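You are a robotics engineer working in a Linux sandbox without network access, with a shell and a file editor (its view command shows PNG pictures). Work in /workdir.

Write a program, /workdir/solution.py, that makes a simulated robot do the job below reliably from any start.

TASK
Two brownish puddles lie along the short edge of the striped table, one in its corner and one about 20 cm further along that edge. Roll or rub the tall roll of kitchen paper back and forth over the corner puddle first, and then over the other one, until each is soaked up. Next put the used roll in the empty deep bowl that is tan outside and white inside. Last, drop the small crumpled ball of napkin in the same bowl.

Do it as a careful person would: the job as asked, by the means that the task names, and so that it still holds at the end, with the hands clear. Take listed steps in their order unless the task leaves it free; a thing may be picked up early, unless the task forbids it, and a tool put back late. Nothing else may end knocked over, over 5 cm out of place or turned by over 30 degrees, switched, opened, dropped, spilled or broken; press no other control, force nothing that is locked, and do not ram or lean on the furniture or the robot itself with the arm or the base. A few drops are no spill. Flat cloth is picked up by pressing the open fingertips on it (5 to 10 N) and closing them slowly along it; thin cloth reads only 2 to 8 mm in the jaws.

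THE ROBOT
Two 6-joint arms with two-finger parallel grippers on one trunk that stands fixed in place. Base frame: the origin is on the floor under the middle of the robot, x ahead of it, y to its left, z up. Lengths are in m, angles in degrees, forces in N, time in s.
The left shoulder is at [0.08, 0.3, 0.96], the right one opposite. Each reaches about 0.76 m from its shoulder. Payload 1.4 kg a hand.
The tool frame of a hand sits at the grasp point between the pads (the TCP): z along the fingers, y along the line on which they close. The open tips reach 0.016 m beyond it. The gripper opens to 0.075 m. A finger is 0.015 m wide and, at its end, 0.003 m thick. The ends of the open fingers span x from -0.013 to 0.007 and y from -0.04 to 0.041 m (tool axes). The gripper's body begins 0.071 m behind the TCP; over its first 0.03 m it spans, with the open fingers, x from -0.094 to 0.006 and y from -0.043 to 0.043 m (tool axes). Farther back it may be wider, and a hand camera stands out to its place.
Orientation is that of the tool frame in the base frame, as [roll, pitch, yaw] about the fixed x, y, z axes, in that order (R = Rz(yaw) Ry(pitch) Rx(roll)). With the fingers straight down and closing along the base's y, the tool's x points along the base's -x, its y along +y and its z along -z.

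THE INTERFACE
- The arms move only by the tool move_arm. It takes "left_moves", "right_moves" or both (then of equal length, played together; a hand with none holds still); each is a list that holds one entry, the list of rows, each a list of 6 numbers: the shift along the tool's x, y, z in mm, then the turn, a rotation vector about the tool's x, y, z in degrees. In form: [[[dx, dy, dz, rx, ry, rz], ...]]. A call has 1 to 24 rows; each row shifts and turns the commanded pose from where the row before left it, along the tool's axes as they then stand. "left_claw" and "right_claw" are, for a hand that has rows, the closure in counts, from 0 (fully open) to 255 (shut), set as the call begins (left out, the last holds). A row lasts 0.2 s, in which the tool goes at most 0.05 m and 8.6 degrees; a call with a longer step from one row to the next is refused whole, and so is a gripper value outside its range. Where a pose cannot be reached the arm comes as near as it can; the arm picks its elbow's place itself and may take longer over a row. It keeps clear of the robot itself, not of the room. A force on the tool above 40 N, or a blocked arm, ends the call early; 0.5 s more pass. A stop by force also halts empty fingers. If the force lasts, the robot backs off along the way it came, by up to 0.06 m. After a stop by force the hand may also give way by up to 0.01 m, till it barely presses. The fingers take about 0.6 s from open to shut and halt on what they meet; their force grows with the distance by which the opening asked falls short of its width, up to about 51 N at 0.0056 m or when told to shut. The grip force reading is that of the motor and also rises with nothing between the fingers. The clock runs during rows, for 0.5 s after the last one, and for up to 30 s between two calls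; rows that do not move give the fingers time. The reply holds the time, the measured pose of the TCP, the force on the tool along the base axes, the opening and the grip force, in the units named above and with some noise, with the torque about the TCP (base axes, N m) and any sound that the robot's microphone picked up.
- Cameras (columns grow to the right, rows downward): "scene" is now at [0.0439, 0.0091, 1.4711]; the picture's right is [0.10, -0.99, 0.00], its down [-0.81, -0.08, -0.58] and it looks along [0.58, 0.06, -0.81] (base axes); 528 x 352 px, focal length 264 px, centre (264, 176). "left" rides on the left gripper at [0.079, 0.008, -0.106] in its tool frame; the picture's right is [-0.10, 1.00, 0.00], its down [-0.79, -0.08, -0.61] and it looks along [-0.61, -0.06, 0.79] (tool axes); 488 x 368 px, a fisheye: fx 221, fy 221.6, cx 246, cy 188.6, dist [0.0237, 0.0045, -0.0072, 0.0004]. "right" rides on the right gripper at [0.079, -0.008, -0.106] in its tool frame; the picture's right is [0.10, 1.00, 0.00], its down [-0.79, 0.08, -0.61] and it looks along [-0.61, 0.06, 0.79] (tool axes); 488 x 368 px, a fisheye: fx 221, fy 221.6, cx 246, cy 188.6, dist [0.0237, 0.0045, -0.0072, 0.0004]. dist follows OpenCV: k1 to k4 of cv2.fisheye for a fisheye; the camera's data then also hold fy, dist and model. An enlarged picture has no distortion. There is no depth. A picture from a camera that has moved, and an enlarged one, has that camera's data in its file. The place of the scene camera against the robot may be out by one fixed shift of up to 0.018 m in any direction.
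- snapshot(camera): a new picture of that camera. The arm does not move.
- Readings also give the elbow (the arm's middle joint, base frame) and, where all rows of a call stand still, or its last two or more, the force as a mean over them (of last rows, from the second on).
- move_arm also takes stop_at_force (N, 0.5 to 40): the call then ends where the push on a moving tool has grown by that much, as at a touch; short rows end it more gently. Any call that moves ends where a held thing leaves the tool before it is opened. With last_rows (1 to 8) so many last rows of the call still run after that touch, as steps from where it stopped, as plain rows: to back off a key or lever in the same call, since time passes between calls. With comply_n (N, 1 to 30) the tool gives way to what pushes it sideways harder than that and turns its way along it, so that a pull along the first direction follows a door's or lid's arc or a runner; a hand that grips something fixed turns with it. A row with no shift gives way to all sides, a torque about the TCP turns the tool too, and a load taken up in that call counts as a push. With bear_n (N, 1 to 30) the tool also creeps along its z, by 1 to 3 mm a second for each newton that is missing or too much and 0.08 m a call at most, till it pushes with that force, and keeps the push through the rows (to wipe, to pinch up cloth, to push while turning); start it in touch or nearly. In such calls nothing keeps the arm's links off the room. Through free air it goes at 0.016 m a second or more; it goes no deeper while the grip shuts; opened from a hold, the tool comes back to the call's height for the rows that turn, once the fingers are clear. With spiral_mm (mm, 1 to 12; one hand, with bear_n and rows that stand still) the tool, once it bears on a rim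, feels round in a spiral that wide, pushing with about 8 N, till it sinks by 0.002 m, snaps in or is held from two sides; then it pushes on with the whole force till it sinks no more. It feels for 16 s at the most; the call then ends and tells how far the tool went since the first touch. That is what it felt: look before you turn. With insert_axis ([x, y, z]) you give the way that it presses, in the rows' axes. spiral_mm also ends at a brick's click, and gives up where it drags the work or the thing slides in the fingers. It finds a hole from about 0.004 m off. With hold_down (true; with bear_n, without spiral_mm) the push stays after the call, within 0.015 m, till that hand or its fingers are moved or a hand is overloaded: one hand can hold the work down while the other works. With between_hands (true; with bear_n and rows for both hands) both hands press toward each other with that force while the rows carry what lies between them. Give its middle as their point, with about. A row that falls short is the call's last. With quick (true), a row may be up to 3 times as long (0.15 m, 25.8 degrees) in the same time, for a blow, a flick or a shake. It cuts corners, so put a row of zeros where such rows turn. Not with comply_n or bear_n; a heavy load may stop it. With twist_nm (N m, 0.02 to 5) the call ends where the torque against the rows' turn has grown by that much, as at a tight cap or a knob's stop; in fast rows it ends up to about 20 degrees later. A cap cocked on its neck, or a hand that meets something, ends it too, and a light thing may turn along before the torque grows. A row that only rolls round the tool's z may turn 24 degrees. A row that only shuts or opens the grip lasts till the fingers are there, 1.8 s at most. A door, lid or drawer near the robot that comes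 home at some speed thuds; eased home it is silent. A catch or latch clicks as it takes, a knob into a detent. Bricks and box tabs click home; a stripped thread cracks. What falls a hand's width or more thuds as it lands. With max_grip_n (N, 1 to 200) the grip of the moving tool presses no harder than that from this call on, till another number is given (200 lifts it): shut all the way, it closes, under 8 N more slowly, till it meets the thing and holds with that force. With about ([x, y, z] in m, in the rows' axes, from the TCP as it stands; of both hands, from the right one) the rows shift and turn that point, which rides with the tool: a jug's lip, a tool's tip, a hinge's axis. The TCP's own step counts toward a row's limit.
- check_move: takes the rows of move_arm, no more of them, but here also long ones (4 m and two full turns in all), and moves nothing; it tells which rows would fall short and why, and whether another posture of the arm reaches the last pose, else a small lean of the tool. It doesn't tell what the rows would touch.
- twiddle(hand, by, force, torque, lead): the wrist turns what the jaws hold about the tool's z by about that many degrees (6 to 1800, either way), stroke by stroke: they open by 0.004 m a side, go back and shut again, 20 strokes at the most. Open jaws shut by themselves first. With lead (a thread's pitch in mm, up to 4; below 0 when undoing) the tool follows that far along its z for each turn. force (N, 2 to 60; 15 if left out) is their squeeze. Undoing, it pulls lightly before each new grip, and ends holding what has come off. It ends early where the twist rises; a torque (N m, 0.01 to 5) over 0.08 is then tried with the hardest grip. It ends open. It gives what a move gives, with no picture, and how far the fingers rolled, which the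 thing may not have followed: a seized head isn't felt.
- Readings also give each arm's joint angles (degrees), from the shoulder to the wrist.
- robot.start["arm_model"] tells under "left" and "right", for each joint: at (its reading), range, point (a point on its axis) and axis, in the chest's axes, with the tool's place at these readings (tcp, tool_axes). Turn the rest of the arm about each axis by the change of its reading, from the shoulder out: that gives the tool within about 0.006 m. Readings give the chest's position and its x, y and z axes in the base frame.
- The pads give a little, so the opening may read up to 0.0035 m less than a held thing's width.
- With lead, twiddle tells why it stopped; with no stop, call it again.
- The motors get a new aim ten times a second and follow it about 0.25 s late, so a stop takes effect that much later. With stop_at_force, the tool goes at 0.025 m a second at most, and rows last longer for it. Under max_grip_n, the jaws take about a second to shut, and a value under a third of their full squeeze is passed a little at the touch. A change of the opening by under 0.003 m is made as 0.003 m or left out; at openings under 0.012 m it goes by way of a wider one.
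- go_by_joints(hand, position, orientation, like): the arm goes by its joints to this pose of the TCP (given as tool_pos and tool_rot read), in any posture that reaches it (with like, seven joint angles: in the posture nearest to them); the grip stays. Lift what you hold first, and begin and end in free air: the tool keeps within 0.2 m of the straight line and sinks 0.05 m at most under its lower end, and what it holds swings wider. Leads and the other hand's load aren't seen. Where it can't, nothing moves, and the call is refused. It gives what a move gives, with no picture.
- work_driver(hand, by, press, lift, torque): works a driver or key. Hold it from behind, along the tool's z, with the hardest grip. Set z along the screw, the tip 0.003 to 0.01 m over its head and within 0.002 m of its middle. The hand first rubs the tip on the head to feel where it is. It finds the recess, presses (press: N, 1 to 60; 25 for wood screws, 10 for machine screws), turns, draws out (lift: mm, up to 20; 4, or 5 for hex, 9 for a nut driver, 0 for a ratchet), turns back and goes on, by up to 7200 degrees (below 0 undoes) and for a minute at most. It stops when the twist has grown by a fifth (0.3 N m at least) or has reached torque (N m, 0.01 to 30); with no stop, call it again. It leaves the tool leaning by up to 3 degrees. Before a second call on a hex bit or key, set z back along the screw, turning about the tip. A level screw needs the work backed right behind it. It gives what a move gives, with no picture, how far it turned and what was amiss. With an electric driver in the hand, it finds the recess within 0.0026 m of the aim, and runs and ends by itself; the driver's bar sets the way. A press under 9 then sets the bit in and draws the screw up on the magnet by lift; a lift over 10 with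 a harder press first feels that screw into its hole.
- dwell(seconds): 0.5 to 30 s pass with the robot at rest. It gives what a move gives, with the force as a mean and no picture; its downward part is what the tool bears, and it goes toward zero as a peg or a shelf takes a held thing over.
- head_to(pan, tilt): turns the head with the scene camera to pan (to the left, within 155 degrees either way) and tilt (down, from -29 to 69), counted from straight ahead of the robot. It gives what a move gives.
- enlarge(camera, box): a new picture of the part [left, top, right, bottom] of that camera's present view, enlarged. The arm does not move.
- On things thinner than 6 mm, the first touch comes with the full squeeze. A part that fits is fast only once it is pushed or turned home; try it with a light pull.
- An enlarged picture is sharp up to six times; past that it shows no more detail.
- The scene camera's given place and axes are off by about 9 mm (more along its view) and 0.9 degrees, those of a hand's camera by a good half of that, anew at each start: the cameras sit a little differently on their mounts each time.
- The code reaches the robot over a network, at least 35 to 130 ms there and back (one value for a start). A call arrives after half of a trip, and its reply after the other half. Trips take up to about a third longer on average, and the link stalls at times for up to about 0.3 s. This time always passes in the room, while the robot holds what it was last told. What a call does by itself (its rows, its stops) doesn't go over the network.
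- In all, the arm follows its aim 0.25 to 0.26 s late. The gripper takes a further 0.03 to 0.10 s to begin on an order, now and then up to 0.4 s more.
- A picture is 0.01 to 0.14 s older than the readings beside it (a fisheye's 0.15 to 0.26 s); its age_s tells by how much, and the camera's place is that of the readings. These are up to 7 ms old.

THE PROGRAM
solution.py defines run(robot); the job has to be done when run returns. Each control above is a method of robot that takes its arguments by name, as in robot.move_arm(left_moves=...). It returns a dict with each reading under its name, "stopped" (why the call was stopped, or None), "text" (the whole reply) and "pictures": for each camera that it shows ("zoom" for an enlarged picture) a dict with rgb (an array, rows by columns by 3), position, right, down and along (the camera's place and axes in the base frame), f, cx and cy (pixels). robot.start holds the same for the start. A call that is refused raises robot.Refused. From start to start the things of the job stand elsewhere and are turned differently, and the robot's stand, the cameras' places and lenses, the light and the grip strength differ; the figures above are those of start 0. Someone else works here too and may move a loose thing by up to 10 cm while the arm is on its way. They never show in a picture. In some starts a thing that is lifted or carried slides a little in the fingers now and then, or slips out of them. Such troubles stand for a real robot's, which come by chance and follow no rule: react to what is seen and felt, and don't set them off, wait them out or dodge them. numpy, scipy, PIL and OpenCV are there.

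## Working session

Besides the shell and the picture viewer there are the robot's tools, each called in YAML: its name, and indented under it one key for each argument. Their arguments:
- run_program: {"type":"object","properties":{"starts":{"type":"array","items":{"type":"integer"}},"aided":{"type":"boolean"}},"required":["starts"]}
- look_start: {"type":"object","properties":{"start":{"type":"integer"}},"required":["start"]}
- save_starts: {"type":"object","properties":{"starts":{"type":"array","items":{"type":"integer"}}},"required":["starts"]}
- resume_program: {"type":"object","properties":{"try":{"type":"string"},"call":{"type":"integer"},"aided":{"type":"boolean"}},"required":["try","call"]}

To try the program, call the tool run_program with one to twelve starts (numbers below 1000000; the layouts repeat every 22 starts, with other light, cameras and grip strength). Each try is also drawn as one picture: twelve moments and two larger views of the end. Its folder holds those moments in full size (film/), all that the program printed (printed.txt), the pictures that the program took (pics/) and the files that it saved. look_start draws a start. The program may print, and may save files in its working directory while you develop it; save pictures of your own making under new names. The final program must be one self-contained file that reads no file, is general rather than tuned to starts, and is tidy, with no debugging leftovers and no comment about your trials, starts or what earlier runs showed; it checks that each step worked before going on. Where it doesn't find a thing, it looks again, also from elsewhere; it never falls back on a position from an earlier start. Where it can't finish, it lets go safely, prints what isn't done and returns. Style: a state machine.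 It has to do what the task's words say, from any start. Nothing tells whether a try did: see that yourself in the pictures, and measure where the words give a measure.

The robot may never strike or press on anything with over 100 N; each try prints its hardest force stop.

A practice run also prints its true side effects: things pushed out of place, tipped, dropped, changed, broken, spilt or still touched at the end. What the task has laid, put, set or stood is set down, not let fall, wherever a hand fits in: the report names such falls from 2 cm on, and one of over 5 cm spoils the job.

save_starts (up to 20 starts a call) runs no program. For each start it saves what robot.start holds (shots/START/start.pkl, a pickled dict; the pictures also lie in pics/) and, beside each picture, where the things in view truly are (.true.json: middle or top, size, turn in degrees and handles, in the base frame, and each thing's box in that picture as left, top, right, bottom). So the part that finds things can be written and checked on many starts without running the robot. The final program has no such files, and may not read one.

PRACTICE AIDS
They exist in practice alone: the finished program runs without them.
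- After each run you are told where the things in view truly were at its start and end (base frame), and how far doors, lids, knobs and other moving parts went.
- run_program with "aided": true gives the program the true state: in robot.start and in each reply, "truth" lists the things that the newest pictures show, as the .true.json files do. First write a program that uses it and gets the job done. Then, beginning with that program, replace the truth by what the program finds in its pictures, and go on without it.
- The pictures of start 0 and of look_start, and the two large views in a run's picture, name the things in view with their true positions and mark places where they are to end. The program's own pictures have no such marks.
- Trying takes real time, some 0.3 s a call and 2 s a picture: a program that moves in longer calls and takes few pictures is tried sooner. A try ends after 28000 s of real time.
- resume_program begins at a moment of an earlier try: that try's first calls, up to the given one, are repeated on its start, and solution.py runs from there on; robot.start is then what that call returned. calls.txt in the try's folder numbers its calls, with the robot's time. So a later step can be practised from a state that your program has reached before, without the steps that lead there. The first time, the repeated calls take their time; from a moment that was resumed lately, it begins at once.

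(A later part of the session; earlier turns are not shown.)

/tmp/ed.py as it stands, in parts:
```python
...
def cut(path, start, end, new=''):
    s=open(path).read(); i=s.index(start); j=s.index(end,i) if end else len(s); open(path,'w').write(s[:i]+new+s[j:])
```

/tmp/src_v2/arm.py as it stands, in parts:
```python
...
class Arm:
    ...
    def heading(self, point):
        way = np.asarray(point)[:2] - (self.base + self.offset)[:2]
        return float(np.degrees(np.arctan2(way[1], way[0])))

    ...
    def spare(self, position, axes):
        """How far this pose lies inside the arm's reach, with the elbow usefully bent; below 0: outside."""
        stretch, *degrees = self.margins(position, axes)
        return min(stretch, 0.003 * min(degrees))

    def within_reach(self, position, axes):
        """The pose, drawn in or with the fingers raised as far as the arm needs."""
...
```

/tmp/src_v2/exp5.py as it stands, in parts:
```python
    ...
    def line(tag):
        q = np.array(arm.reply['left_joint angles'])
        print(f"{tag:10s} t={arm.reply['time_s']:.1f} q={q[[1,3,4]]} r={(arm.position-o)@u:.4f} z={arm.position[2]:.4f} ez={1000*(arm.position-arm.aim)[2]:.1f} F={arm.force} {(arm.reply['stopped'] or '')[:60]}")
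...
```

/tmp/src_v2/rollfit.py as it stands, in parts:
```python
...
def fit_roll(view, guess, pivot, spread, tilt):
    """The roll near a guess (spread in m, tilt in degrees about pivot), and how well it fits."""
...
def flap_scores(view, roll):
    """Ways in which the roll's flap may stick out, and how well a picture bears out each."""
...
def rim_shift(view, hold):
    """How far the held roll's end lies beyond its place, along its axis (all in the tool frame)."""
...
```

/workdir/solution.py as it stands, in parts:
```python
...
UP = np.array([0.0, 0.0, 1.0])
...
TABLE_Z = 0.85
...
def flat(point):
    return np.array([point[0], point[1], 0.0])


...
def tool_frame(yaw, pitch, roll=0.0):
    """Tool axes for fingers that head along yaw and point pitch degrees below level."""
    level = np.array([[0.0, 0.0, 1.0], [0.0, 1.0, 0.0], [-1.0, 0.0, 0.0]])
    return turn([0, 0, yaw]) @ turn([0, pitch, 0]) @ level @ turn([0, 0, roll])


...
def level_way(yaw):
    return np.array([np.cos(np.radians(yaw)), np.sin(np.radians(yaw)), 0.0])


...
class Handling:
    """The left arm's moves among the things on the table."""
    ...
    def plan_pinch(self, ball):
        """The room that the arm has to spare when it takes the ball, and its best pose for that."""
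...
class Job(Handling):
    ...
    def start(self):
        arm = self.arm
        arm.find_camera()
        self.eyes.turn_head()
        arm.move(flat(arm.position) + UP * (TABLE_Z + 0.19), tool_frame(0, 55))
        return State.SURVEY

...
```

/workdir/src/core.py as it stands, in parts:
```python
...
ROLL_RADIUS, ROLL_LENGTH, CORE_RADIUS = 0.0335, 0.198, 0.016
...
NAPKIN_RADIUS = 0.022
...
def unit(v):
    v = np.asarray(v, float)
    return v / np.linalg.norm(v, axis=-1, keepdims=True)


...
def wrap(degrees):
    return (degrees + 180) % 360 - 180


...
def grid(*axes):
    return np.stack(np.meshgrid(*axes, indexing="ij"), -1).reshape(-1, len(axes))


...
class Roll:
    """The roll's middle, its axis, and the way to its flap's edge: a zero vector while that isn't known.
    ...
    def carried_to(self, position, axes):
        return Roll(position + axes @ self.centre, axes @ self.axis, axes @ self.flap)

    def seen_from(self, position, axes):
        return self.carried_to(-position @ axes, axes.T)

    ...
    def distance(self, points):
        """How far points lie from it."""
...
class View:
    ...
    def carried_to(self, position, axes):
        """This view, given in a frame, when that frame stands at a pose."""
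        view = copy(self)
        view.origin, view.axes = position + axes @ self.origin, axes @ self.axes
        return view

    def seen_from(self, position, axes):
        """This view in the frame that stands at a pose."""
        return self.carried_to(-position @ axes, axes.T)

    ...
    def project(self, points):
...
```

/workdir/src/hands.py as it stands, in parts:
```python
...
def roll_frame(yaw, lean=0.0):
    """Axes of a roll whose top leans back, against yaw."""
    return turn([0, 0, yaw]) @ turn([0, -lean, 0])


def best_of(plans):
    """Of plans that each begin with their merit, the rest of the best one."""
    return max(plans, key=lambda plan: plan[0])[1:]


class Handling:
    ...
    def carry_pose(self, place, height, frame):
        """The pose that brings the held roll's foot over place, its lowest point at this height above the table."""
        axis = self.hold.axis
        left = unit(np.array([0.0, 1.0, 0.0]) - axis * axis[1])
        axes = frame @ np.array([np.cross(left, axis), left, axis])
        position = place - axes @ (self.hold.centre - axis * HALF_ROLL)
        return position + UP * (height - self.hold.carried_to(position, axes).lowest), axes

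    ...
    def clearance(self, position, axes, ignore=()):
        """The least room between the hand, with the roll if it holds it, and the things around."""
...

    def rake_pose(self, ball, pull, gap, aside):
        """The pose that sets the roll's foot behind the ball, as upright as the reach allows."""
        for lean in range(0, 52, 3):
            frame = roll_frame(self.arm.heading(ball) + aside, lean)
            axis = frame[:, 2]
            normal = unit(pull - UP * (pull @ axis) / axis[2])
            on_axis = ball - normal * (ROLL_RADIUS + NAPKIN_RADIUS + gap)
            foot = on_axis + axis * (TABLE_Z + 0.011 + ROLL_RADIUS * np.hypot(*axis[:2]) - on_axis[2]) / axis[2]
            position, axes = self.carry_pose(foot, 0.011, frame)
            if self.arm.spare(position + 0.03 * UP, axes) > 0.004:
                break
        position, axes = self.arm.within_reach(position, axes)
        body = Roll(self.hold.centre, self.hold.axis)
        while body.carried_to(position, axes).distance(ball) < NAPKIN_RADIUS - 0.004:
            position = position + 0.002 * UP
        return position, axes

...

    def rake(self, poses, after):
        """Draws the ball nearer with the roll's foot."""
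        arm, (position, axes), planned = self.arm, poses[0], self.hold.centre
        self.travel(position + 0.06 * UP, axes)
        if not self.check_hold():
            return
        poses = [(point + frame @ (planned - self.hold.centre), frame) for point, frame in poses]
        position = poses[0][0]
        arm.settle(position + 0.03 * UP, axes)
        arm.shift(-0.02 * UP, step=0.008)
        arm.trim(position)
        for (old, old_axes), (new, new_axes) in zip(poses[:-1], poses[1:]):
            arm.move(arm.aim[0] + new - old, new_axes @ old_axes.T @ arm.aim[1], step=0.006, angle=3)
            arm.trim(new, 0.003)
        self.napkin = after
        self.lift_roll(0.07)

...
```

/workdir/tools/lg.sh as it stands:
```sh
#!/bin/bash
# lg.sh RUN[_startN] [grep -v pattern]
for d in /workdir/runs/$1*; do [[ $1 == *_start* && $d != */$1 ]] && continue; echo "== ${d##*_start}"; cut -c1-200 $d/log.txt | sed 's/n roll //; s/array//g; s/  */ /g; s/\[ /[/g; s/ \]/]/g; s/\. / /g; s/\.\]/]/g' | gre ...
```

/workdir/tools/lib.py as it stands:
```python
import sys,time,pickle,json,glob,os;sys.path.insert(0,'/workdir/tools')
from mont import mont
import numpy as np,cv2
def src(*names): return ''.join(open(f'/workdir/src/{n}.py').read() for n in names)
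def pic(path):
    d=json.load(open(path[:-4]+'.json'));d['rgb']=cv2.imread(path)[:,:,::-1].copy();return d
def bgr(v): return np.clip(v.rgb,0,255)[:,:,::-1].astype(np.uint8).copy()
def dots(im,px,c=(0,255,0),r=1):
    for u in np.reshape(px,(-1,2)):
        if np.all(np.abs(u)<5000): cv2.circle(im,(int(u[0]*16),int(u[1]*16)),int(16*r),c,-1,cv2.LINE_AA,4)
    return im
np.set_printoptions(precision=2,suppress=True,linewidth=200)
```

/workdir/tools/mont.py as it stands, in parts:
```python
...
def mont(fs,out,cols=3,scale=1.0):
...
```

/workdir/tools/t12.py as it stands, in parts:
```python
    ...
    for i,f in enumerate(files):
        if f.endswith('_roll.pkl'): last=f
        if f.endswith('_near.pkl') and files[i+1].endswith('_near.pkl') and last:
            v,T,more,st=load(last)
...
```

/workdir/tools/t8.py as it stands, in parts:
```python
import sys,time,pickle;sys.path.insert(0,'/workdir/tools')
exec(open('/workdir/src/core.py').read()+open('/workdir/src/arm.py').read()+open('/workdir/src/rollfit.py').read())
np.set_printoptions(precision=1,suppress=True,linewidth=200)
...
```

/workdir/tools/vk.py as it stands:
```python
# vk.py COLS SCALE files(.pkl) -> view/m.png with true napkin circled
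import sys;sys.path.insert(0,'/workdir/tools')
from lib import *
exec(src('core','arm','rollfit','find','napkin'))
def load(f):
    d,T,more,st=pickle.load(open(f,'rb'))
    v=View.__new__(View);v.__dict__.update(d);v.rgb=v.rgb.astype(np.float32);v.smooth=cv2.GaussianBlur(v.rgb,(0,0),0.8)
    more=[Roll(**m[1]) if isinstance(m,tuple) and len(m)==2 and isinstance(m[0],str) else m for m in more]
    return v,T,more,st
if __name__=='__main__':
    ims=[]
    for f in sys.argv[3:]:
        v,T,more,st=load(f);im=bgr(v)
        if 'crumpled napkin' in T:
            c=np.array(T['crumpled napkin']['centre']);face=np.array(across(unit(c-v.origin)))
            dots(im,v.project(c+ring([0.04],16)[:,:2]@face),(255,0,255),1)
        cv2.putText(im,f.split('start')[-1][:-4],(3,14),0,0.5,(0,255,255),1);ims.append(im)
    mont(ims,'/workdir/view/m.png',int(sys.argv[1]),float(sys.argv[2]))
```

```bash
cd /workdir; tools/lg.sh 024_start11 'napkin[?]|see bowl|standing|study|puddles|bowl \[|see roll|near|roll in bowl|off \[|true \[|^ hold' | sed -n '26,62p'; tools/lg.sh 024_start19 'see bowl|standing|study|puddles|bowl \[|see roll|near|roll in bowl|off \[|true \[|^ hold' | grep -A22 -m1 TAKE_NAP;  tools/lg.sh 024_start12 'napkin[?!]|see bowl|standing|study|puddles|bowl \[|see roll|near|roll in bowl|off \[|true \[|^ hold|SURVEY|TAKE_ROLL|CHECK' | sed -n '5,100p'
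```

```text
CHECK_PUDDLE 118
 wet 0 0.88 []
RUB 120
 check hold 2 pitch 28 depth 33 True err [3 -1 -1]
 touched -0.0006 -0.004
CHECK_PUDDLE 144
 wet 0 1.0 []
RAKE 146
 see hold 1.4 0.21
 check hold -1 pitch 28 depth 32 True err [3 -1 -4]
 napkin! [0.762 -0.152 0.87] 0.7 err [2 9]
 rake [40 0.06 -30 0.013 0.011 0.044]
 tight way 0.003 -0.001
 check hold 1 pitch 28 depth 32 True err [4 -5 2]
 ~ 160 IN HAND [69 1 25] -> [71 -5 23] tilt 46 gap 0.0494
RAKE 168
 see hold 1.5 0.17
 check hold 0 pitch 28 depth 32 True err [3 -0 -3]
 napkin! [0.77 -0.155 0.87] 0.81 err [-1 2]
 rake [40 0.06 -30 0.014 0.011 0.044]
 tight way 0.004 0.0
 check hold 1 pitch 28 depth 33 True err [4 -4 3]
RAKE 191
 see hold 1.1 0.17
 ~ 196 IN HAND [71 -5 23] -> [67 -1 25] tilt 2 gap 0.0494
 check hold -1 pitch 28 depth 32 True err [2 -1 -4]
 napkin! [0.77 -0.155 0.87] 0.81 err [-1 2]
 rake [40 0.06 -30 0.014 0.011 0.044]
 tight way 0.005 0.001
 check hold 1 pitch 28 depth 33 True err [4 -4 3]
 ~ 209 IN HAND [67 -1 25] -> [72 -4 23] tilt 46 gap 0.0494
RAKE 217
 ~ 220 IN HAND [72 -4 23] -> [68 -1 26] tilt 2 gap 0.0494
 see hold 1.5 0.18
 check hold 0 pitch 28 depth 32 True err [3 -1 -3]
 napkin! [0.77 -0.155 0.87] 0.81 err [-1 2]
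 rake [40 0.06 -30 0.015 0.011 0.044]
TAKE_NAPKIN 199
 napkin? [0.628 0.072 0.87] 0.76 err [2 -1]
 napkin! [0.627 0.073 0.87] 0.85 err [1 -0]
 pinch 0.019 [0.622 0.074 0.872] [0.647 -0.254 -0.719]
 napkin? [0.625 0.068 0.87] 0.85 err [-1 -5]
 napkin! [0.625 0.069 0.87] 0.9 err [-1 -4]
 true napkin [0.626, 0.073, 0.87] tilt 0 in hand [-2.1 4 1.9]
DROP_NAPKIN 221
 drop plan [0.035 0.021 0.009 10]
 drop [-0.034 -0.048 0.232]
 true napkin [0.561, -0.183, 1.081] tilt 35 in hand [1.1 -4.6 2.1]
 crinkled 0.23534786701202393 nap at [0.006 -0.023 0.024]
 napkin? [0.483 -0.173 0.87] 0.26 err [-120 -20]
 lookout [0.515 0.182 1.11] [0.596 -0.402 -0.695] 461 131 84
 napkin? [0.524 -0.206 0.87] 0.71 err [-79 -53]
 napkin! [0.525 -0.203 0.87] 0.82 err [-78 -50]
TAKE_NAPKIN 241
 napkin? [0.48 -0.173 0.87] 0.26 err [-123 -20]
 lookout [0.515 0.082 1.11] [0.509 -0.509 -0.695] 323 135 70
 napkin? [0.524 -0.205 0.87] 0.65 err [-79 -52]
 napkin! [0.524 -0.209 0.87] 0.75 err [-79 -56]
 pinch -0.035 [0.519 -0.206 0.872] [0.629 -0.396 -0.669]
SURVEY 251
 plan [0 0 1] [0.961 0.013 -0.276] pitch 16 spare 0.018
 flap err (2, 162) bearing 152
 sunk False [1.8 0.6 -3.9]
REGRIP 42
 see hold 0.9 0.3
 check hold 1 pitch 17 depth 23 False err [1 -2 -1]
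 turn -50 151
 plan [0 0 1] [0.858 0.21 -0.469] pitch 28 spare 0.02
 flap err (-1, 101) bearing 64
 sunk False [4.1 -0.3 -1]
REGRIP 90
 see hold 1.7 0.21
 check hold -1 pitch 28 depth 18 False err [3 0 -1]
 turn -30 64
 plan [0 0 1] [0.869 -0.159 -0.469] pitch 28 spare 0.056
 flap err (-13, 34) bearing 9
 sunk True [6.9 -1.1 -1.2]
RUB 138
 check hold -2 pitch 26 depth 31 True err [1 0 -3]
 touched -0.0042 -0.004
 wet 0 0.84 []
RUB 166
 check hold -3 pitch 26 depth 28 True err [-2 -1 -2]
 ~ 170 IN HAND [72 -1 23] -> [75 2 30] tilt 2 gap 0.0496
 touched 0.0044 -0.0
 wet 92 1.0 [([48., -15])]
RUB 192
 check hold -5 pitch 26 depth 23 True err [-5 -0 -2]
 touched -0.0008 0.008
 wet 33 1.0 [([51., -14])]
RUB 208
 check hold 1 pitch 26 depth 23 True err [-4 -1 -1]
 touched -0.001 0.004
 wet 0 1.0 []
RAKE 224
 see hold -3.5 0.21
 check hold 1 pitch 26 depth 24 True err [-2 3 -3]
 rake [0 0.06 0 0.071 0.011 0.058]
 ~ 232 IN HAND [75 2 30] -> [86 2 27] tilt 33 gap 0.0496
 check hold -7 pitch 26 depth 17 False err [1 -5 1]
REGRIP 233
 see hold 4.8 0.17
 check hold -2 pitch 21 depth 15 False err [-4 5 -4]
 turn 10 8
 plan [0 0 1] [0.819 -0.331 -0.469] pitch 28 spare 0.044
 flap err (131, 29) bearing 160
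 sunk False [0.5 -0.6 0.6]
REGRIP 277
 see hold 3.3 0.2
 check hold -2 pitch 29 depth 16 False err [3 2 -1]
 turn -30 160
 plan [0 0 1] [0.859 0.206 -0.469] pitch 28 spare 0.021
 flap err (71, -6) bearing 28
 sunk True [1.6 0.3 -1.8]
RAKE 326
 see hold 0.2 0.22
 check hold 0 pitch 29 depth 34 True err [1 -6 -1]
 rake [0 0.06 0 0.065 0.011 0.058]
 check hold 2 pitch 29 depth 35 True err [4 -8 6]
 ~ 343 napkin moved [752 -33 870] -> [721 -24 873] tilt 9 gap 0.0517
 ~ 347 napkin moved [721 -24 873] -> [709 -23 872] tilt 7 gap 0.0517
 ~ 352 napkin moved [709 -23 872] -> [692 -24 870] tilt 0 gap 0.0517
RAKE 352
 ~ 355 IN HAND [70 2 28] -> [64 -2 19] tilt 3 gap 0.0513
 see hold 2.9 0.13
 check hold 11 pitch 29 depth 46 True err [5 -9 4]
 rake [0 0.06 0 0.088 0.011 0.058]
 check hold 16 pitch 29 depth 61 False err [3 -6 23]
REGRIP 362
 see hold 3.4 0.18
 check hold 16 pitch 29 depth 77 False err [7 -12 31]
 turn -10 28
 ~ 368 IN HAND [64 -2 19] -> [61 -0 15] tilt 2 gap 0.0507
 ~ 370 IN HAND [61 -0 15] -> [61 -1 9] tilt 1 gap 0.0507
 tight way 0.005 -0.007
 plan [0 0 1] [0.46 -0.754 -0.469] pitch 28 spare 0.027
 flap err (4, -34) bearing 5
 sunk True [2.1 -3.5 -1.7]
RAKE 409
 see hold -0.2 0.2
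 check hold -2 pitch 28 depth 32 True err [1 1 -2]
 rake [0 0.06 0 0.094 0.011 0.058]
 check hold 0 pitch 28 depth 32 True err [2 -4 1]
 ~ 424 napkin moved [692 -24 870] -> [668 -6 873] tilt 39 gap 0.0503
 ~ 425 IN HAND [67 1 28] -> [72 3 27] tilt 18 gap 0.0503
 ~ 428 napkin moved [668 -6 873] -> [642 -5 870] tilt 89 gap 0.0503
RAKE 430
 ~ 433 IN HAND [72 3 27] -> [69 -1 26] tilt 2 gap 0.05
 see hold -2.2 0.17
 check hold 2 pitch 28 depth 33 True err [3 -2 -1]
 rake [0 0.035 0 0.089 0.011 0.012]
 ~ 438 IN HAND [69 -1 26] -> [79 1 25] tilt 11 gap 0.0496
 check hold -5 pitch 28 depth 28 True err [7 -5 4]
 ~ 444 napkin moved [642 -5 870] -> [626 6 868] tilt 107 gap 0.0496
 ~ 445 napkin moved [626 6 868] -> [615 11 868] tilt 95 gap 0.0496
 ~ 448 napkin moved [615 11 868] -> [598 20 868] tilt 106 gap 0.0496
```

```bash
cd /workdir; ls runs/024_start11/film runs/024_start12/*hold* runs/024_start19/*nap* | tr '\n' ' ' | sed 's/runs\/024_start//g' | cut -c1-1500
```

```text
12/v014_hold.pkl 12/v022_hold.pkl 12/v029_hold.pkl 12/v032_hold.pkl 12/v035_hold.pkl 12/v038_hold.pkl 12/v042_hold.pkl 12/v046_hold.pkl 12/v048_hold.pkl 12/v057_hold.pkl 12/v066_hold.pkl 12/v070_hold.pkl 12/v072_hold.pkl 12/v076_hold.pkl 12/v078_hold.pkl 12/v087_hold.pkl 12/v091_hold.pkl 12/v093_hold.pkl 12/v097_hold.pkl 12/v099_hold.pkl 12/v104_hold.pkl 19/v009_nap.pkl 19/v010_napz.pkl 19/v017_nap.pkl 19/v018_napz.pkl 19/v030_nap.pkl 19/v031_napz.pkl 19/v036_nap.pkl 19/v037_napz.pkl 19/v043_nap.pkl 19/v044_napz.pkl 19/v045_nap.pkl 19/v046_napz.pkl 19/v051_nap.pkl 19/v052_nap.pkl 19/v053_napz.pkl 19/v055_nap.pkl 19/v056_nap.pkl 19/v057_napz.pkl 19/v060_nap.pkl 19/v061_napz.pkl 19/v062_nap.pkl 19/v063_napz.pkl 19/v071_nap.pkl 19/v077_nap.pkl 19/v078_nap.pkl 19/v079_nap.pkl 19/v080_napz.pkl 19/v081_nap.pkl 19/v082_napz.pkl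 19/v083_nap.pkl 19/v089_nap.pkl 19/v090_nap.pkl 19/v091_napz.pkl 19/v092_nap.pkl 19/v093_nap.pkl 19/v094_nap.pkl 19/v095_napz.pkl 19/v098_nap.pkl 19/v106_nap.pkl 19/v107_napz.pkl 19/v108_nap.pkl 19/v116_nap.pkl 19/v122_nap.pkl 19/v123_nap.pkl 19/v124_nap.pkl 19/v125_napz.pkl 19/v126_nap.pkl 19/v127_napz.pkl 19/v128_nap.pkl 19/v134_nap.pkl 19/v135_nap.pkl 19/v136_napz.pkl 19/v137_nap.pkl 19/v138_nap.pkl 19/v139_napz.pkl 19/v140_nap.pkl 19/v141_nap.pkl 19/v142_napz.pkl 19/v143_nap.pkl 19/v144_napz.pkl 19/v147_nap.pkl 19/v148_napz.pkl 19/v149_nap.pkl 19/v157_nap.pkl 19/v158_napz.pkl 19/v159_nap.pkl 19/v165_nap.pkl 19/v166_napz.pkl 19/v167_nap.pkl 19/v168_nap.pkl
```

```bash
cd /workdir; cat > tools/t13.py <<'E'
from vk import *
ims=[]
for f in sys.argv[1:]:
    v,T,more,st=load(f); hold=Roll(**st['hold']); v=v.seen_from(*st['pose']); im=bgr(v)
    angles=np.radians(np.linspace(-35,35,9))
    arc=np.outer(ROLL_RADIUS*np.cos(angles),np.cross([0,1,0],hold.axis))*-1+np.outer(np.sin(angles),[0,0.026,0])
    s=rim_shift(v,hold)
    dots(im,v.project(hold.end+arc),(0,255,0),1.5); dots(im,v.project(hold.end+arc+s*hold.axis),(0,0,255),1.5)
    im=im[:260,120:380].copy(); cv2.putText(im,f[-13:-9]+' %d'%(s*1000),(3,14),0,0.5,(0,255,255),1); ims.append(im)
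mont(ims,'/workdir/view/m.png',4,1.0)
E
cd tools; python3 t13.py ../runs/024_start12/v0{29,48,66,72,76,78,87,97}_hold.pkl; cp ../view/m.png ../view/m2.png; python3 vk.py 3 0.8 ../runs/024_start19/v0{49_before,50_after,52_nap,53_napz}.pkl ../runs/024_start19/v048* ../runs/024_start19/v051*; ls ../runs/024_start19/v0{48,49,50}*
```

```text
../runs/024_start19/v048_before.pkl
../runs/024_start19/v049_after.pkl
../runs/024_start19/v050_bowl.pklTraceback (most recent call last):
  File "/workdir/tools/vk.py", line 13, in <module>
    v,T,more,st=load(f);im=bgr(v)
                ~~~~^^^
  File "/workdir/tools/vk.py", line 6, in load
    d,T,more,st=pickle.load(open(f,'rb'))
                            ~~~~^^^^^^^^
FileNotFoundError: [Errno 2] No such file or directory: '../runs/024_start19/v049_before.pkl'
```

View /workdir/view/m2.png

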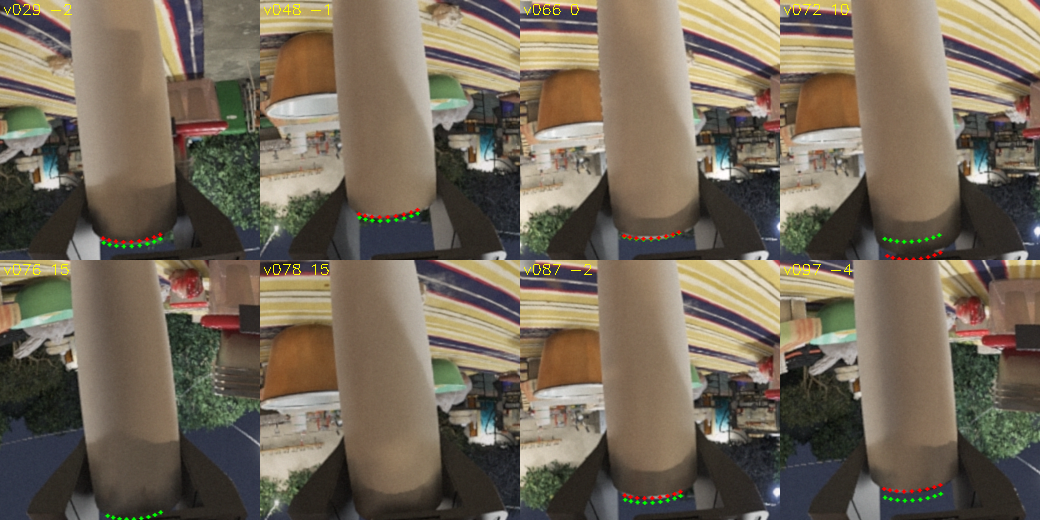

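View /workdir/view/m.png

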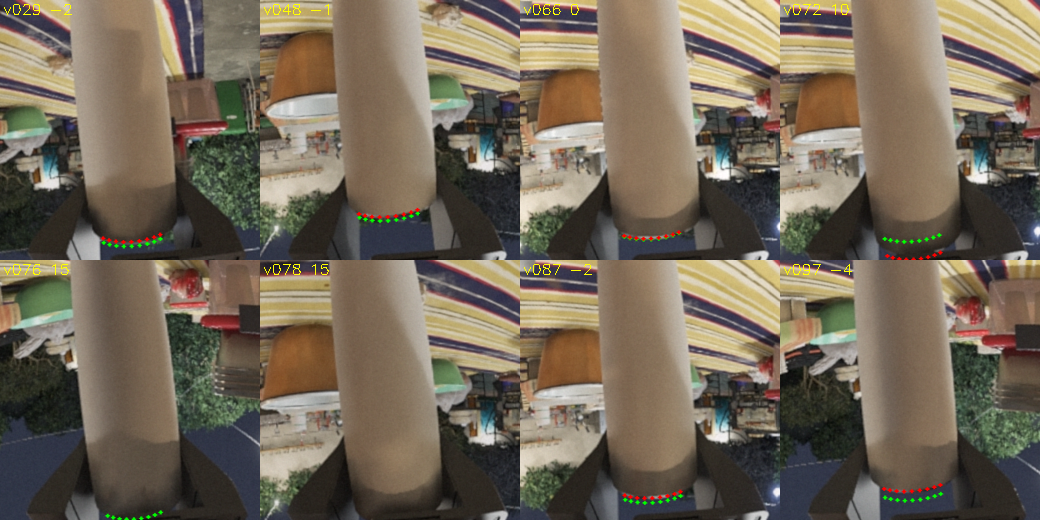

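```bash
cd /workdir/tools; python3 vk.py 3 0.7 ../runs/024_start19/v0{48_before,49_after,52_nap,53_napz,51_nap,45_nap}.pkl; ls ../runs/024_start11/film
```

```text
00_0s.png
01_25s.png
02_58s.png
03_83s.png
04_107s.png
05_158s.png
06_201s.png
07_281s.png
08_349s.png
09_436s.png
10_597s.png
11_631s.png
```

View /workdir/view/m.png

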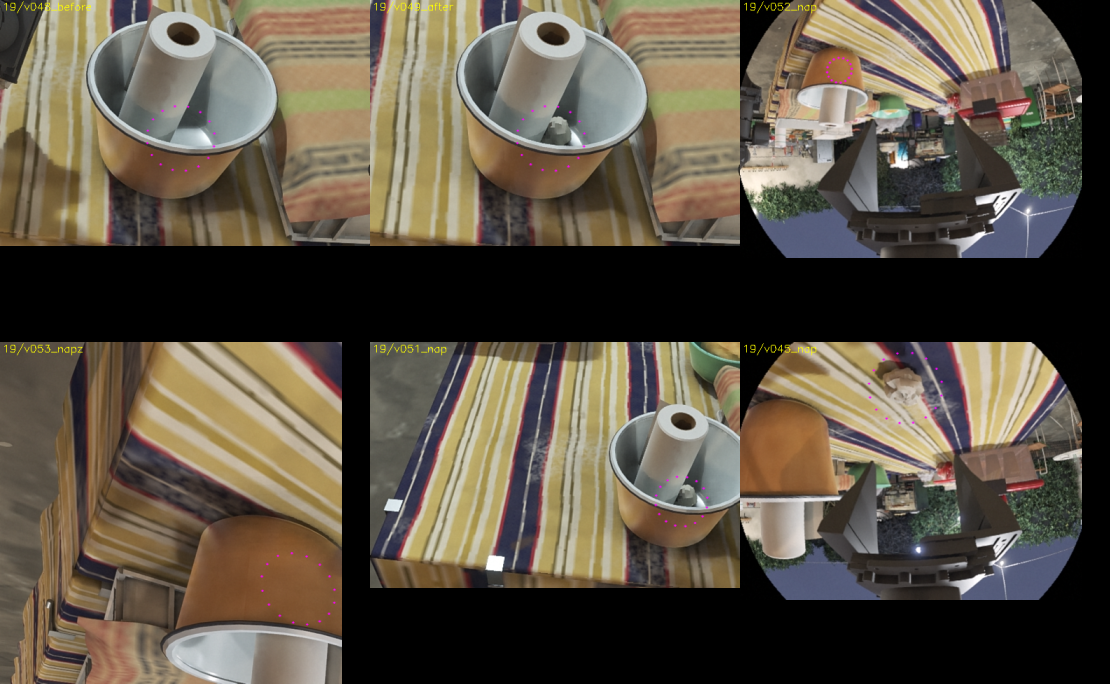

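```bash
cd /workdir; cat > tools/lay.py <<'E'
import sys, os, pickle, json, builtins
os.chdir('/tmp'); sys.path.insert(0,'/workdir')
import solution as S
from solution import *
out=[]
S.print=lambda *a,**k: out.append(a)
print=builtins.print
class R: pass
def layout(s, pitch=28, depth=32, rel=18):
    r=R(); r.start=pickle.load(open(f'/workdir/shots/{s}/start.pkl','rb'))
    T={t['name']:t for t in (lambda j: j if isinstance(j,list) else j['things'])(json.load(open(f'/workdir/shots/{s}/pics/000_scene.true.json')))}
    h=Handling(r); h.bowl=flat(T['enamel bowl']['centre'])+UP*TABLE_Z
    h.puddles=[h.bowl+[-0.047,0.387,0],h.bowl+[-0.047,0.197,0]]
    for k in range(s%22,60,22):
        for c in ('scene','left','right'):
            f=f'/workdir/shots/{k}/pics/000_{c}.true.json'
            if os.path.exists(f):
                for t in (lambda j: j if isinstance(j,list) else j['things'])(json.load(open(f))): T.setdefault(t['name'],t)
    h.napkin=np.array(T['crumpled napkin']['centre']) if 'crumpled napkin' in T else None
    axes=tool_frame(0,pitch); past=0.002
    lift=(0.007-past*np.sin(np.radians(pitch)))/np.cos(np.radians(pitch))-depth/1000
    roll=Roll(np.zeros(3),UP,level_way(rel)); h.hold=roll.seen_from(roll.end+[past,0,lift],axes)
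    return h,T
if __name__=='__main__':
    for s in range(22):
        h,T=layout(s)
        if h.napkin is None: print(s,'?'); continue
        print(s,'bowl',h.bowl[:2],'ball rel',(h.napkin-h.bowl)[:2],'r %.3f'%np.linalg.norm((h.napkin-h.arm.base)[:2]),'margin %.3f'%h.plan_pinch(h.napkin)[0],'roll r %.2f'%np.linalg.norm((T['kitchen roll']['centre']-h.arm.base)[:2]))
E
python3 tools/lay.py
```

```text
0 bowl [ 0.54 -0.13] ball rel [0.183 0.138] r 0.724 margin -0.064 roll r 0.62
1 bowl [ 0.54 -0.13] ball rel [0.151 0.1  ] r 0.712 margin -0.052 roll r 0.68
2 bowl [ 0.54 -0.18] ball rel [0.099 0.302] r 0.606 margin 0.017 roll r 0.69
3 bowl [ 0.54 -0.18] ball rel [0.101 0.164] r 0.661 margin -0.003 roll r 0.57
4 bowl [ 0.54 -0.13] ball rel [0.086 0.164] r 0.625 margin 0.015 roll r 0.54
5 bowl [ 0.49 -0.18] ball rel [0.073 0.187] r 0.582 margin 0.018 roll r 0.59
6 bowl [ 0.54 -0.18] ball rel [0.089 0.208] r 0.630 margin 0.019 roll r 0.71
7 bowl [ 0.49 -0.18] ball rel [0.133 0.05 ] r 0.708 margin -0.048 roll r 0.58
8 bowl [ 0.49 -0.13] ball rel [0.102 0.158] r 0.598 margin 0.018 roll r 0.58
9 bowl [ 0.59 -0.18] ball rel [0.108 0.174] r 0.708 margin -0.048 roll r 0.75
10 bowl [ 0.59 -0.13] ball rel [0.168 0.071] r 0.785 margin -0.123 roll r 0.75
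11 bowl [ 0.59 -0.23] ball rel [0.17  0.069] r 0.838 margin -0.174 roll r 0.76
12 bowl [ 0.59 -0.23] ball rel [0.162 0.197] r 0.768 margin -0.106 roll r 0.68
13 bowl [ 0.49 -0.13] ball rel [0.14  0.166] r 0.628 margin 0.012 roll r 0.65
14 bowl [ 0.59 -0.18] ball rel [0.171 0.224] r 0.746 margin -0.085 roll r 0.67
15 bowl [ 0.49 -0.18] ball rel [0.182 0.15 ] r 0.695 margin -0.036 roll r 0.66
16 bowl [ 0.54 -0.18] ball rel [0.046 0.221] r 0.586 margin 0.018 roll r 0.65
17 bowl [ 0.54 -0.23] ball rel [0.152 0.124] r 0.751 margin -0.090 roll r 0.72
18 bowl [ 0.54 -0.23] ball rel [0.145 0.11 ] r 0.753 margin -0.092 roll r 0.72
19 bowl [ 0.59 -0.13] ball rel [0.091 0.18 ] r 0.669 margin -0.011 roll r 0.76
20 bowl [ 0.54 -0.13] ball rel [0.127 0.216] r 0.644 margin 0.014 roll r 0.60
21 bowl [ 0.59 -0.18] ball rel [0.047 0.17 ] r 0.655 margin 0.003 roll r 0.74
```

View /workdir/runs/024_start11/film/05_158s.png

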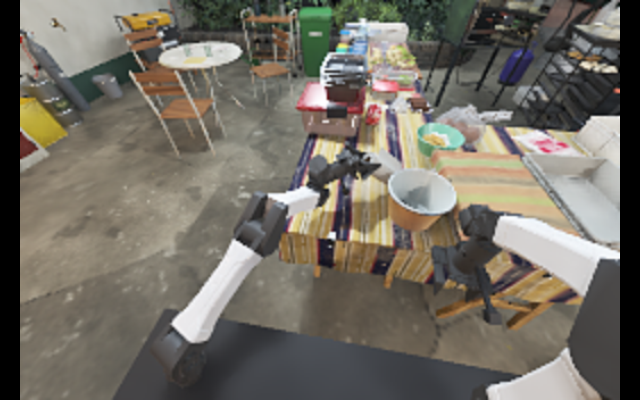

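```bash
cd /workdir; ls -d runs/*start11; for d in runs/01*_start11; do echo $d; cat $d/log.txt $d/printed.txt 2>/dev/null | grep -iE "rake|napkin m|napkin \[|pinch|hold \[|plan" | cut -c1-150 | head -30; done
```

```text
runs/014_start11
runs/015_start11
runs/016_start11
runs/018_start11
runs/024_start11
runs/014_start11
runs/015_start11
flaps [24.] 1.9 true 67.0 plan -15 -16 False alpha 82 cal -0.9 -2.5
flaps [45. 48. 51.] 4.8 true 48.0 plan 21 36 True alpha 27 cal -1.2 -2.4
runs/016_start11
plan -15 -16.0 -0.004
plan -17 36.0 0.002
napkin [ 0.76  -0.161  0.87 ] margin -0.192
rake [ 20.    -15.      0.024   0.012]
     true napkin [0.752, -0.149, 0.87] tilt 0 yaw -149.0 z [0.85, 0.89] in hand [145.9  17.9  40.1]
     true napkin [0.753, -0.146, 0.87] tilt 0 yaw -147.0 z [0.85, 0.89] in hand [145.5  10.7  41.2]
     true napkin [0.75, -0.131, 0.87] tilt 0 yaw -152.0 z [0.85, 0.89] in hand [157.4  12.5  49. ]
     true napkin [0.746, -0.121, 0.87] tilt 0 yaw -152.0 z [0.85, 0.89] in hand [163.8  12.7  55.8]
napkin [ 0.746 -0.121  0.87 ] margin -0.16
rake [0.    0.    0.03  0.008]
     true napkin [0.746, -0.121, 0.87] tilt 0 yaw -152.0 z [0.85, 0.89] in hand [148.7  -0.3  29.1]
     true napkin [0.73, -0.114, 0.87] tilt 0 yaw -145.0 z [0.85, 0.89] in hand [162.7  -2.9  41.6]
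     true napkin [0.73, -0.114, 0.87] tilt 0 yaw -145.0 z [0.85, 0.89] in hand [168.1  -2.3  59. ]
     true napkin [0.706, -0.106, 0.87] tilt 0 yaw -141.0 z [0.85, 0.89] in hand [162.5  -7.9  61.3]
napkin [ 0.703 -0.105  0.87 ] margin -0.117
rake [  0.    -15.      0.042   0.008]
     true napkin [0.703, -0.105, 0.87] tilt 0 yaw -140.0 z [0.85, 0.89] in hand [158.8 -12.   40.3]
     true napkin [0.689, -0.098, 0.87] tilt 0 yaw -132.0 z [0.85, 0.89] in hand [162.1 -11.1  50.8]
     true napkin [0.684, -0.095, 0.87] tilt 0 yaw -134.0 z [0.85, 0.89] in hand [164.3  -8.6  63.4]
     true napkin [0.67, -0.086, 0.87] tilt 1 yaw -136.0 z [0.85, 0.89] in hand [165.8  -8.4  65.5]
napkin [ 0.663 -0.083  0.87 ] margin -0.073
rake [  0.    -30.      0.046   0.008]
     true napkin [0.663, -0.083, 0.87] tilt 0 yaw -137.0 z [0.85, 0.89] in hand [161.8 -24.4  42.5]
     true napkin [0.652, -0.075, 0.87] tilt 0 yaw -136.0 z [0.85, 0.89] in hand [163.8 -20.4  57.8]
     true napkin [0.646, -0.07, 0.87] tilt 0 yaw -137.0 z [0.85, 0.89] in hand [165.5 -12.1  66.3]
     true napkin [0.628, -0.055, 0.87] tilt 0 yaw -145.0 z [0.85, 0.89] in hand [165.2  -9.9  64.4]
napkin [ 0.627 -0.055  0.87 ] margin -0.03
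rake [  0.    -15.      0.044   0.008]
     true napkin [0.627, -0.055, 0.87] tilt 0 yaw -148.0 z [0.85, 0.89] in hand [171.9 -15.3  39.9]
     true napkin [0.623, -0.052, 0.87] tilt 0 yaw -140.0 z [0.85, 0.89] in hand [165.5  -9.6  66.5]
runs/018_start11
  plan -15 -16.0 -0.004
  hold [ 86.8   0.8 -20.1] 0.0533
  plan -21 36.0 0.002
  hold [71.5 -0.6 47.6] 0.0497
RAKE 132
  rake [ 20.    -15.      0.022   0.011  -0.127]
     ~ 145 napkin moved [ 760. -161.  870.] -> [ 744. -144.  870.] tilt 0 gap 0.0497
     ~ 150 napkin moved [ 744. -144.  870.] -> [ 732. -131.  870.] tilt 0 gap 0.0497
RAKE 155
  rake [  0.    -15.      0.042   0.009  -0.076]
     ~ 170 napkin moved [ 732. -131.  870.] -> [ 705. -108.  870.] tilt 0 gap 0.0494
     ~ 174 napkin moved [ 705. -108.  870.] -> [ 694. -101.  870.] tilt 0 gap 0.0494
     ~ 178 napkin moved [ 694. -101.  870.] -> [682. -90. 870.] tilt 0 gap 0.0494
RAKE 179
  rake [ 0.     0.     0.042  0.009 -0.016]
     ~ 193 napkin moved [682. -90. 870.] -> [656. -80. 870.] tilt 0 gap 0.0494
     ~ 197 napkin moved [656. -80. 870.] -> [639. -80. 870.] tilt 0 gap 0.0494
RAKE 199
  rake [  0.    -30.      0.041   0.009   0.012]
     ~ 211 napkin moved [639. -80. 870.] -> [616. -75. 870.] tilt 0 gap 0.0494
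     ~ 215 napkin moved [616. -75. 870.] -> [591. -68. 870.] tilt 0 gap 0.0494
     ~ 218 napkin moved [591. -68. 870.] -> [578. -65. 870.] tilt 0 gap 0.0494
RAKE 218
  pinch 0.013 [ 0.578 -0.057  0.876] 41.99999999999999
     true napkin [0.578, -0.065, 0.87] tilt 0 in hand [ 8.2 -0.5  0.3]
     true napkin [0.573, -0.166, 1.075] tilt 36 in hand [11.2 -0.3 -2.4]
```

```bash
cd /workdir; cat > /tmp/e3.py <<'E'
import sys; sys.path.insert(0,'/tmp')
from ed import *
C,H,J='/workdir/src/core.py','/workdir/src/hands.py','/workdir/src/job.py'
cut(H,'''    def rake_pose(self''','''    def rake(self''','''    def rake_pose(self, ball, pull, gap, aside, least_lean):
        """The pose that sets the roll's foot behind the ball, as upright as the reach allows.

        Where the arm is too short, the foot comes to lie on the ball. Also returns how far beside its line."""
        for lean in range(least_lean, 52, 3):
            frame = roll_frame(self.arm.heading(ball) + aside, lean)
            axis = frame[:, 2]
            normal = unit(pull - UP * (pull @ axis) / axis[2])
            on_axis = ball - normal * (ROLL_RADIUS + NAPKIN_RADIUS + gap)
            foot = on_axis + axis * (TABLE_Z + 0.011 + ROLL_RADIUS * np.hypot(*axis[:2]) - on_axis[2]) / axis[2]
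            wanted, axes = self.carry_pose(foot, 0.011, frame)
            if self.arm.spare(wanted + 0.03 * UP, axes) > 0.004:
                break
        position, axes = self.arm.within_reach(wanted, axes)
        body = Roll(self.hold.centre, self.hold.axis)
        while body.carried_to(position, axes).distance(ball) < NAPKIN_RADIUS - 0.004:
            position = position + 0.002 * UP
        return position, axes, abs(np.cross(position - wanted, pull)[2])

    def plan_rake(self):
        """The poses of the best short pull on the ball that keeps clear of the bowl, and where it leaves the ball."""
        def worth(place):
            apart = np.linalg.norm(flat(place - self.bowl))
            return 0.5 * min(self.plan_pinch(place)[0], 0.014) + 0.2 * min(apart, 0.2) + 0.8 * min(apart, 0.17)

        ball, plans, now = self.napkin, [], worth(self.napkin)
        for veer, length in grid([0, 15, 30, 45, 60, 80], [0.035, 0.06]):
            pull = level_way(self.arm.heading(ball) + 180 - veer)
            after = ball + pull * length
            gain = worth(after) - now
            for aside, lean in ((0, 0), (-15, 0), (-30, 0), (-45, 0), (-30, 24), (-50, 24), (-50, 36)):
                *poses, beside = zip(*(self.rake_pose(ball + pull * length * share, pull, 0.014 * (share == 0), aside, lean)
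                                       for share in np.linspace(0, 1, 4)))
                poses = list(zip(*poses))
                room = min(self.clearance(*pose, ["napkin"]) for pose in poses)
                perch = self.hold.carried_to(*poses[0]).lowest
                merit = 0.5 * min(room, 0.04) + gain - perch - 2 * beside[0] + 2e-5 * (aside - veer - 2 * lean) - 0.01 * length
                if room > 0.009 and beside[0] < 0.012:
                    plans.append((merit, poses, after, (veer, length, aside, lean, room, perch, beside[0], gain)))
        if plans: print('  rake', np.round(best_of(plans)[2], 3))  # DEBUG
        return best_of(plans)[:2] if plans else None

''')
E
python3 /tmp/e3.py; tools/b.sh; cat > tools/t14.py <<'E'
from lay import *
import time
np.set_printoptions(precision=3,suppress=True,linewidth=200)
for pitch,depth in ((28,32),(33,30),(36,30)):
    h,T=layout(11,pitch,depth); out.clear(); t=time.time(); h.plan_rake(); print(pitch,depth,out,time.time()-t)
for s in (10,11,7,1,17):
    h,T=layout(s,33,30); print('layout',s)
    for k in range(7):
        m=h.plan_pinch(h.napkin)[0]
        if m>0.008: break
        out.clear(); p=h.plan_rake(); print('   ',(h.napkin-h.bowl)[:2],round(np.linalg.norm((h.napkin-h.bowl)[:2]),3),round(m,3),out and out[0][1])
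        if not p: break
        h.napkin=p[1]
E
cd tools; python3 t14.py
```

```text
28 32 [('  rake', array([  0.   ,   0.06 , -15.   ,   0.   ,   0.018,   0.027,   0.001,   0.014]))] 1.7875430583953857
33 30 [('  rake', array([  0.   ,   0.06 , -15.   ,   0.   ,   0.024,   0.025,   0.001,   0.014]))] 1.3349072933197021
36 30 [('  rake', array([  0.   ,   0.06 , -15.   ,   0.   ,   0.029,   0.025,   0.001,   0.014]))] 1.4606270790100098
layout 10
    [0.168 0.071] 0.182 -0.123 [ 30.      0.06  -15.      0.      0.021   0.011   0.      0.025]
    [0.136 0.121] 0.182 -0.073 [ 15.      0.06  -15.      0.      0.045   0.011   0.      0.028]
    [0.089 0.16 ] 0.183 -0.017 [ 15.      0.06  -15.      0.      0.046   0.011   0.      0.019]
layout 11
    [0.17  0.069] 0.183 -0.174 [  0.      0.06  -15.      0.      0.024   0.025   0.001   0.014]
    [0.12  0.102] 0.157 -0.116 [ 15.      0.06  -15.      0.      0.022   0.011   0.      0.038]
    [0.08  0.147] 0.167 -0.06 [  0.      0.06  -15.      0.      0.042   0.011   0.      0.034]
    [0.029 0.179] 0.181 -0.002 [  0.      0.06  -15.      0.      0.041   0.011   0.      0.012]
layout 7
    [0.133 0.05 ] 0.142 -0.048 [ 30.      0.06  -45.      0.      0.019   0.011   0.002   0.03 ]
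    [0.11  0.105] 0.152 -0.009 [ 15.      0.06  -45.      0.      0.034   0.011   0.      0.025]
layout 1
    [0.151 0.1  ] 0.181 -0.052 [ 15.      0.06  -15.      0.      0.041   0.011   0.      0.027]
    [0.107 0.141] 0.177 0.003 [ 30.      0.06  -45.      0.      0.045   0.011   0.      0.01 ]
layout 17
    [0.152 0.124] 0.196 -0.09 [15.     0.06   0.     0.     0.046  0.011  0.     0.029]
    [0.112 0.168] 0.202 -0.034 [0.    0.06  0.    0.    0.067 0.011 0.    0.024]
```

```bash
cd /workdir; cat > tools/t15.py <<'E'
from vk import *
import matplotlib; matplotlib.use('Agg'); import matplotlib.pyplot as plt
files=sorted(glob.glob('/workdir/runs/024_start12/v*.pkl')); ims=[]; fig,ax=plt.subplots(2,1,figsize=(9,4))
n=0
for i,f in enumerate(files):
    if f.endswith('_roll.pkl'): last=f
    if f.endswith('_near.pkl') and files[i+1].endswith('_near.pkl'):
        n+=1
        if n not in (4,5): continue
        for g in (last,f,files[i+1]):
            v,T,m,_=load(g); roll=fit_roll(v,*m)[0]; ways,sc=flap_scores(v,roll)
            a=wrap(np.degrees(np.arctan2(ways[:,1],ways[:,0]))-T['kitchen roll']['yaw']+47); o=np.argsort(a)
            ax[n-4].plot(a[o],sc[o]); ims.append(bgr(v))
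plt.savefig('/workdir/view/p.png',dpi=70); mont(ims+[cv2.imread('/workdir/view/p.png')],'/workdir/view/m.png',3,0.7)
E
cd tools; python3 t15.py 2>&1 | tail -1
```

```text
ModuleNotFoundError: No module named 'matplotlib'
```

View /workdir/view/m.png

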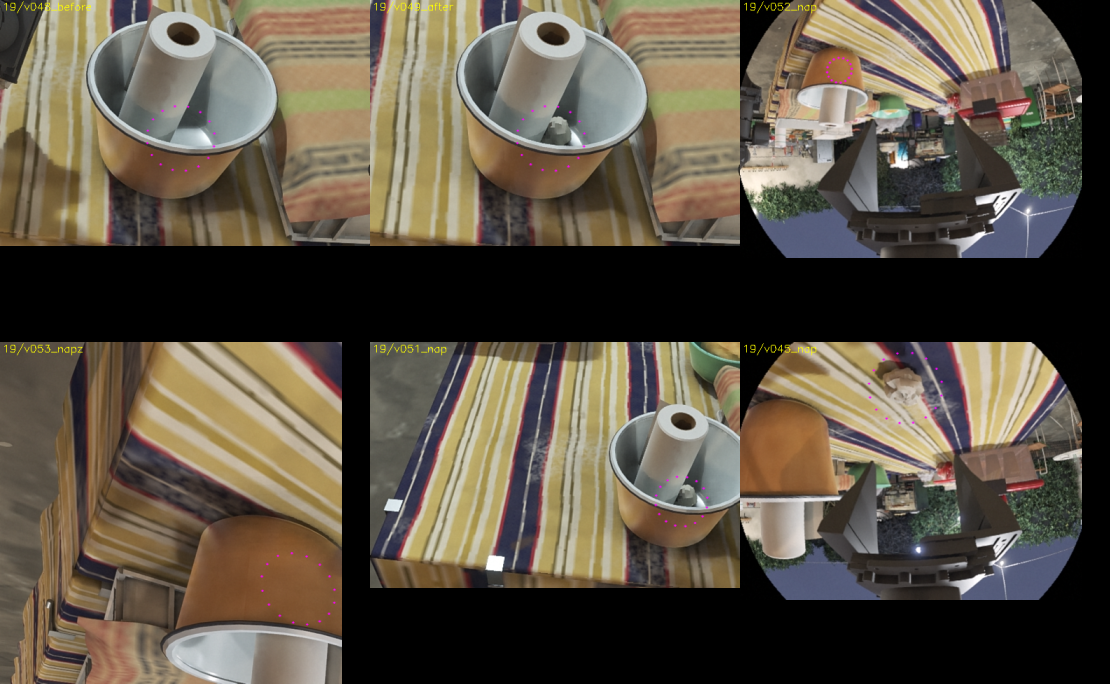

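```bash
cd /workdir; cat > tools/t15.py <<'E'
from vk import *
files=sorted(glob.glob('/workdir/runs/024_start12/v*.pkl')); n=0
for i,f in enumerate(files):
    if f.endswith('_roll.pkl'): last=f
    if f.endswith('_near.pkl') and files[i+1].endswith('_near.pkl'):
        n+=1
        if n not in (3,4,5): continue
        for g in (last,f,files[i+1]):
            v,T,m,_=load(g); roll=fit_roll(v,*m)[0]; ways,sc=flap_scores(v,roll)
            a=wrap(np.degrees(np.arctan2(ways[:,1],ways[:,0]))-T['kitchen roll']['yaw']+47); o=np.argsort(a)
            print(n,(sc[o][::15]*100).round().astype(int))
E
cd tools; python3 t15.py; grep -h "flap err" ../runs/024*/log.txt | sed 's/.*err //; s/bearing.*//' | tr '\n' ' '
```

```text
3 [-19  -2 -22 -36 -44 -49 -47 -39 -26   1   0   0   0   0   1  -7 -18 -30 -25 -15   1   6  -2 -20]
3 [  0 -14 -16 -29 -26 -25 -19   0   0   0   0   0   0   0 -14 -15 -26 -32 -35 -27 -10   0 -21 -15]
3 [  0 -14 -23 -27 -25 -22 -14   0   0   0   0   0   0   0   0 -22 -26 -33 -33 -28 -15   0 -19   0]
4 [-21  -2  -2 -36 -39 -47 -45 -38 -30  -1   0   0   0   0   1   3 -12 -19 -23 -14   0   8  -2 -24]
4 [-10 -13 -24 -25 -25 -22 -16   0   0   0   0   0   0   0 -19 -26 -37 -38 -38 -25   0   0 -19   0]
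4 [-13 -24 -31 -32 -31 -24 -14   0   0   0   0   0   0   0 -15 -23 -23 -26 -31 -25 -12   0 -19   0]
5 [ -2 -20 -20 -20  -2 -29 -37 -46 -47 -47 -35 -21   1   0   0   0   1   2  -7 -18 -25 -21  -3   5]
5 [-15   0 -17 -17   0 -26 -38 -45 -50 -46 -30 -21   0   0   0   0   0   0   0 -19 -17 -10 -12 -16]
5 [ -9   0 -17 -21   0 -20 -30 -38 -40 -40 -30   0   0   0   0   0   0   0   0 -15  -9  -9  -4 -10]
(2, -31)  (5, -60)  (-7, 16)  (-30, 30)  (0, -137)  (1, -81)  (6, -8)  (-10, 13)  (-15, 0)  (-14, 21)  (-29, 38)  (-27, 39)  (1, 51)  (-37, 61)  (-35, 42)  (-4, 79)  (-1, 83)  (-3, 82)  (-9, 20)  (2, 162)  (-1, 101)  (-13, 34)  (131, 29)  (71, -6)  (4, -34)  (-23, 8)  (-19, 40)  (0, 62)  (-19, 20)  (-1, 89)  (1, 57)  (-17, 27)  (-25, 43)  (-34, 53)  (-27, 46)  (-29, 43)  (5, -92)  (9, -11)  (-2, 69)  (1, -31)  (-11, 15)  (-34, 36)  (0, 104)  (-14, 19)  (6, -68)  (-4, 1)  
```

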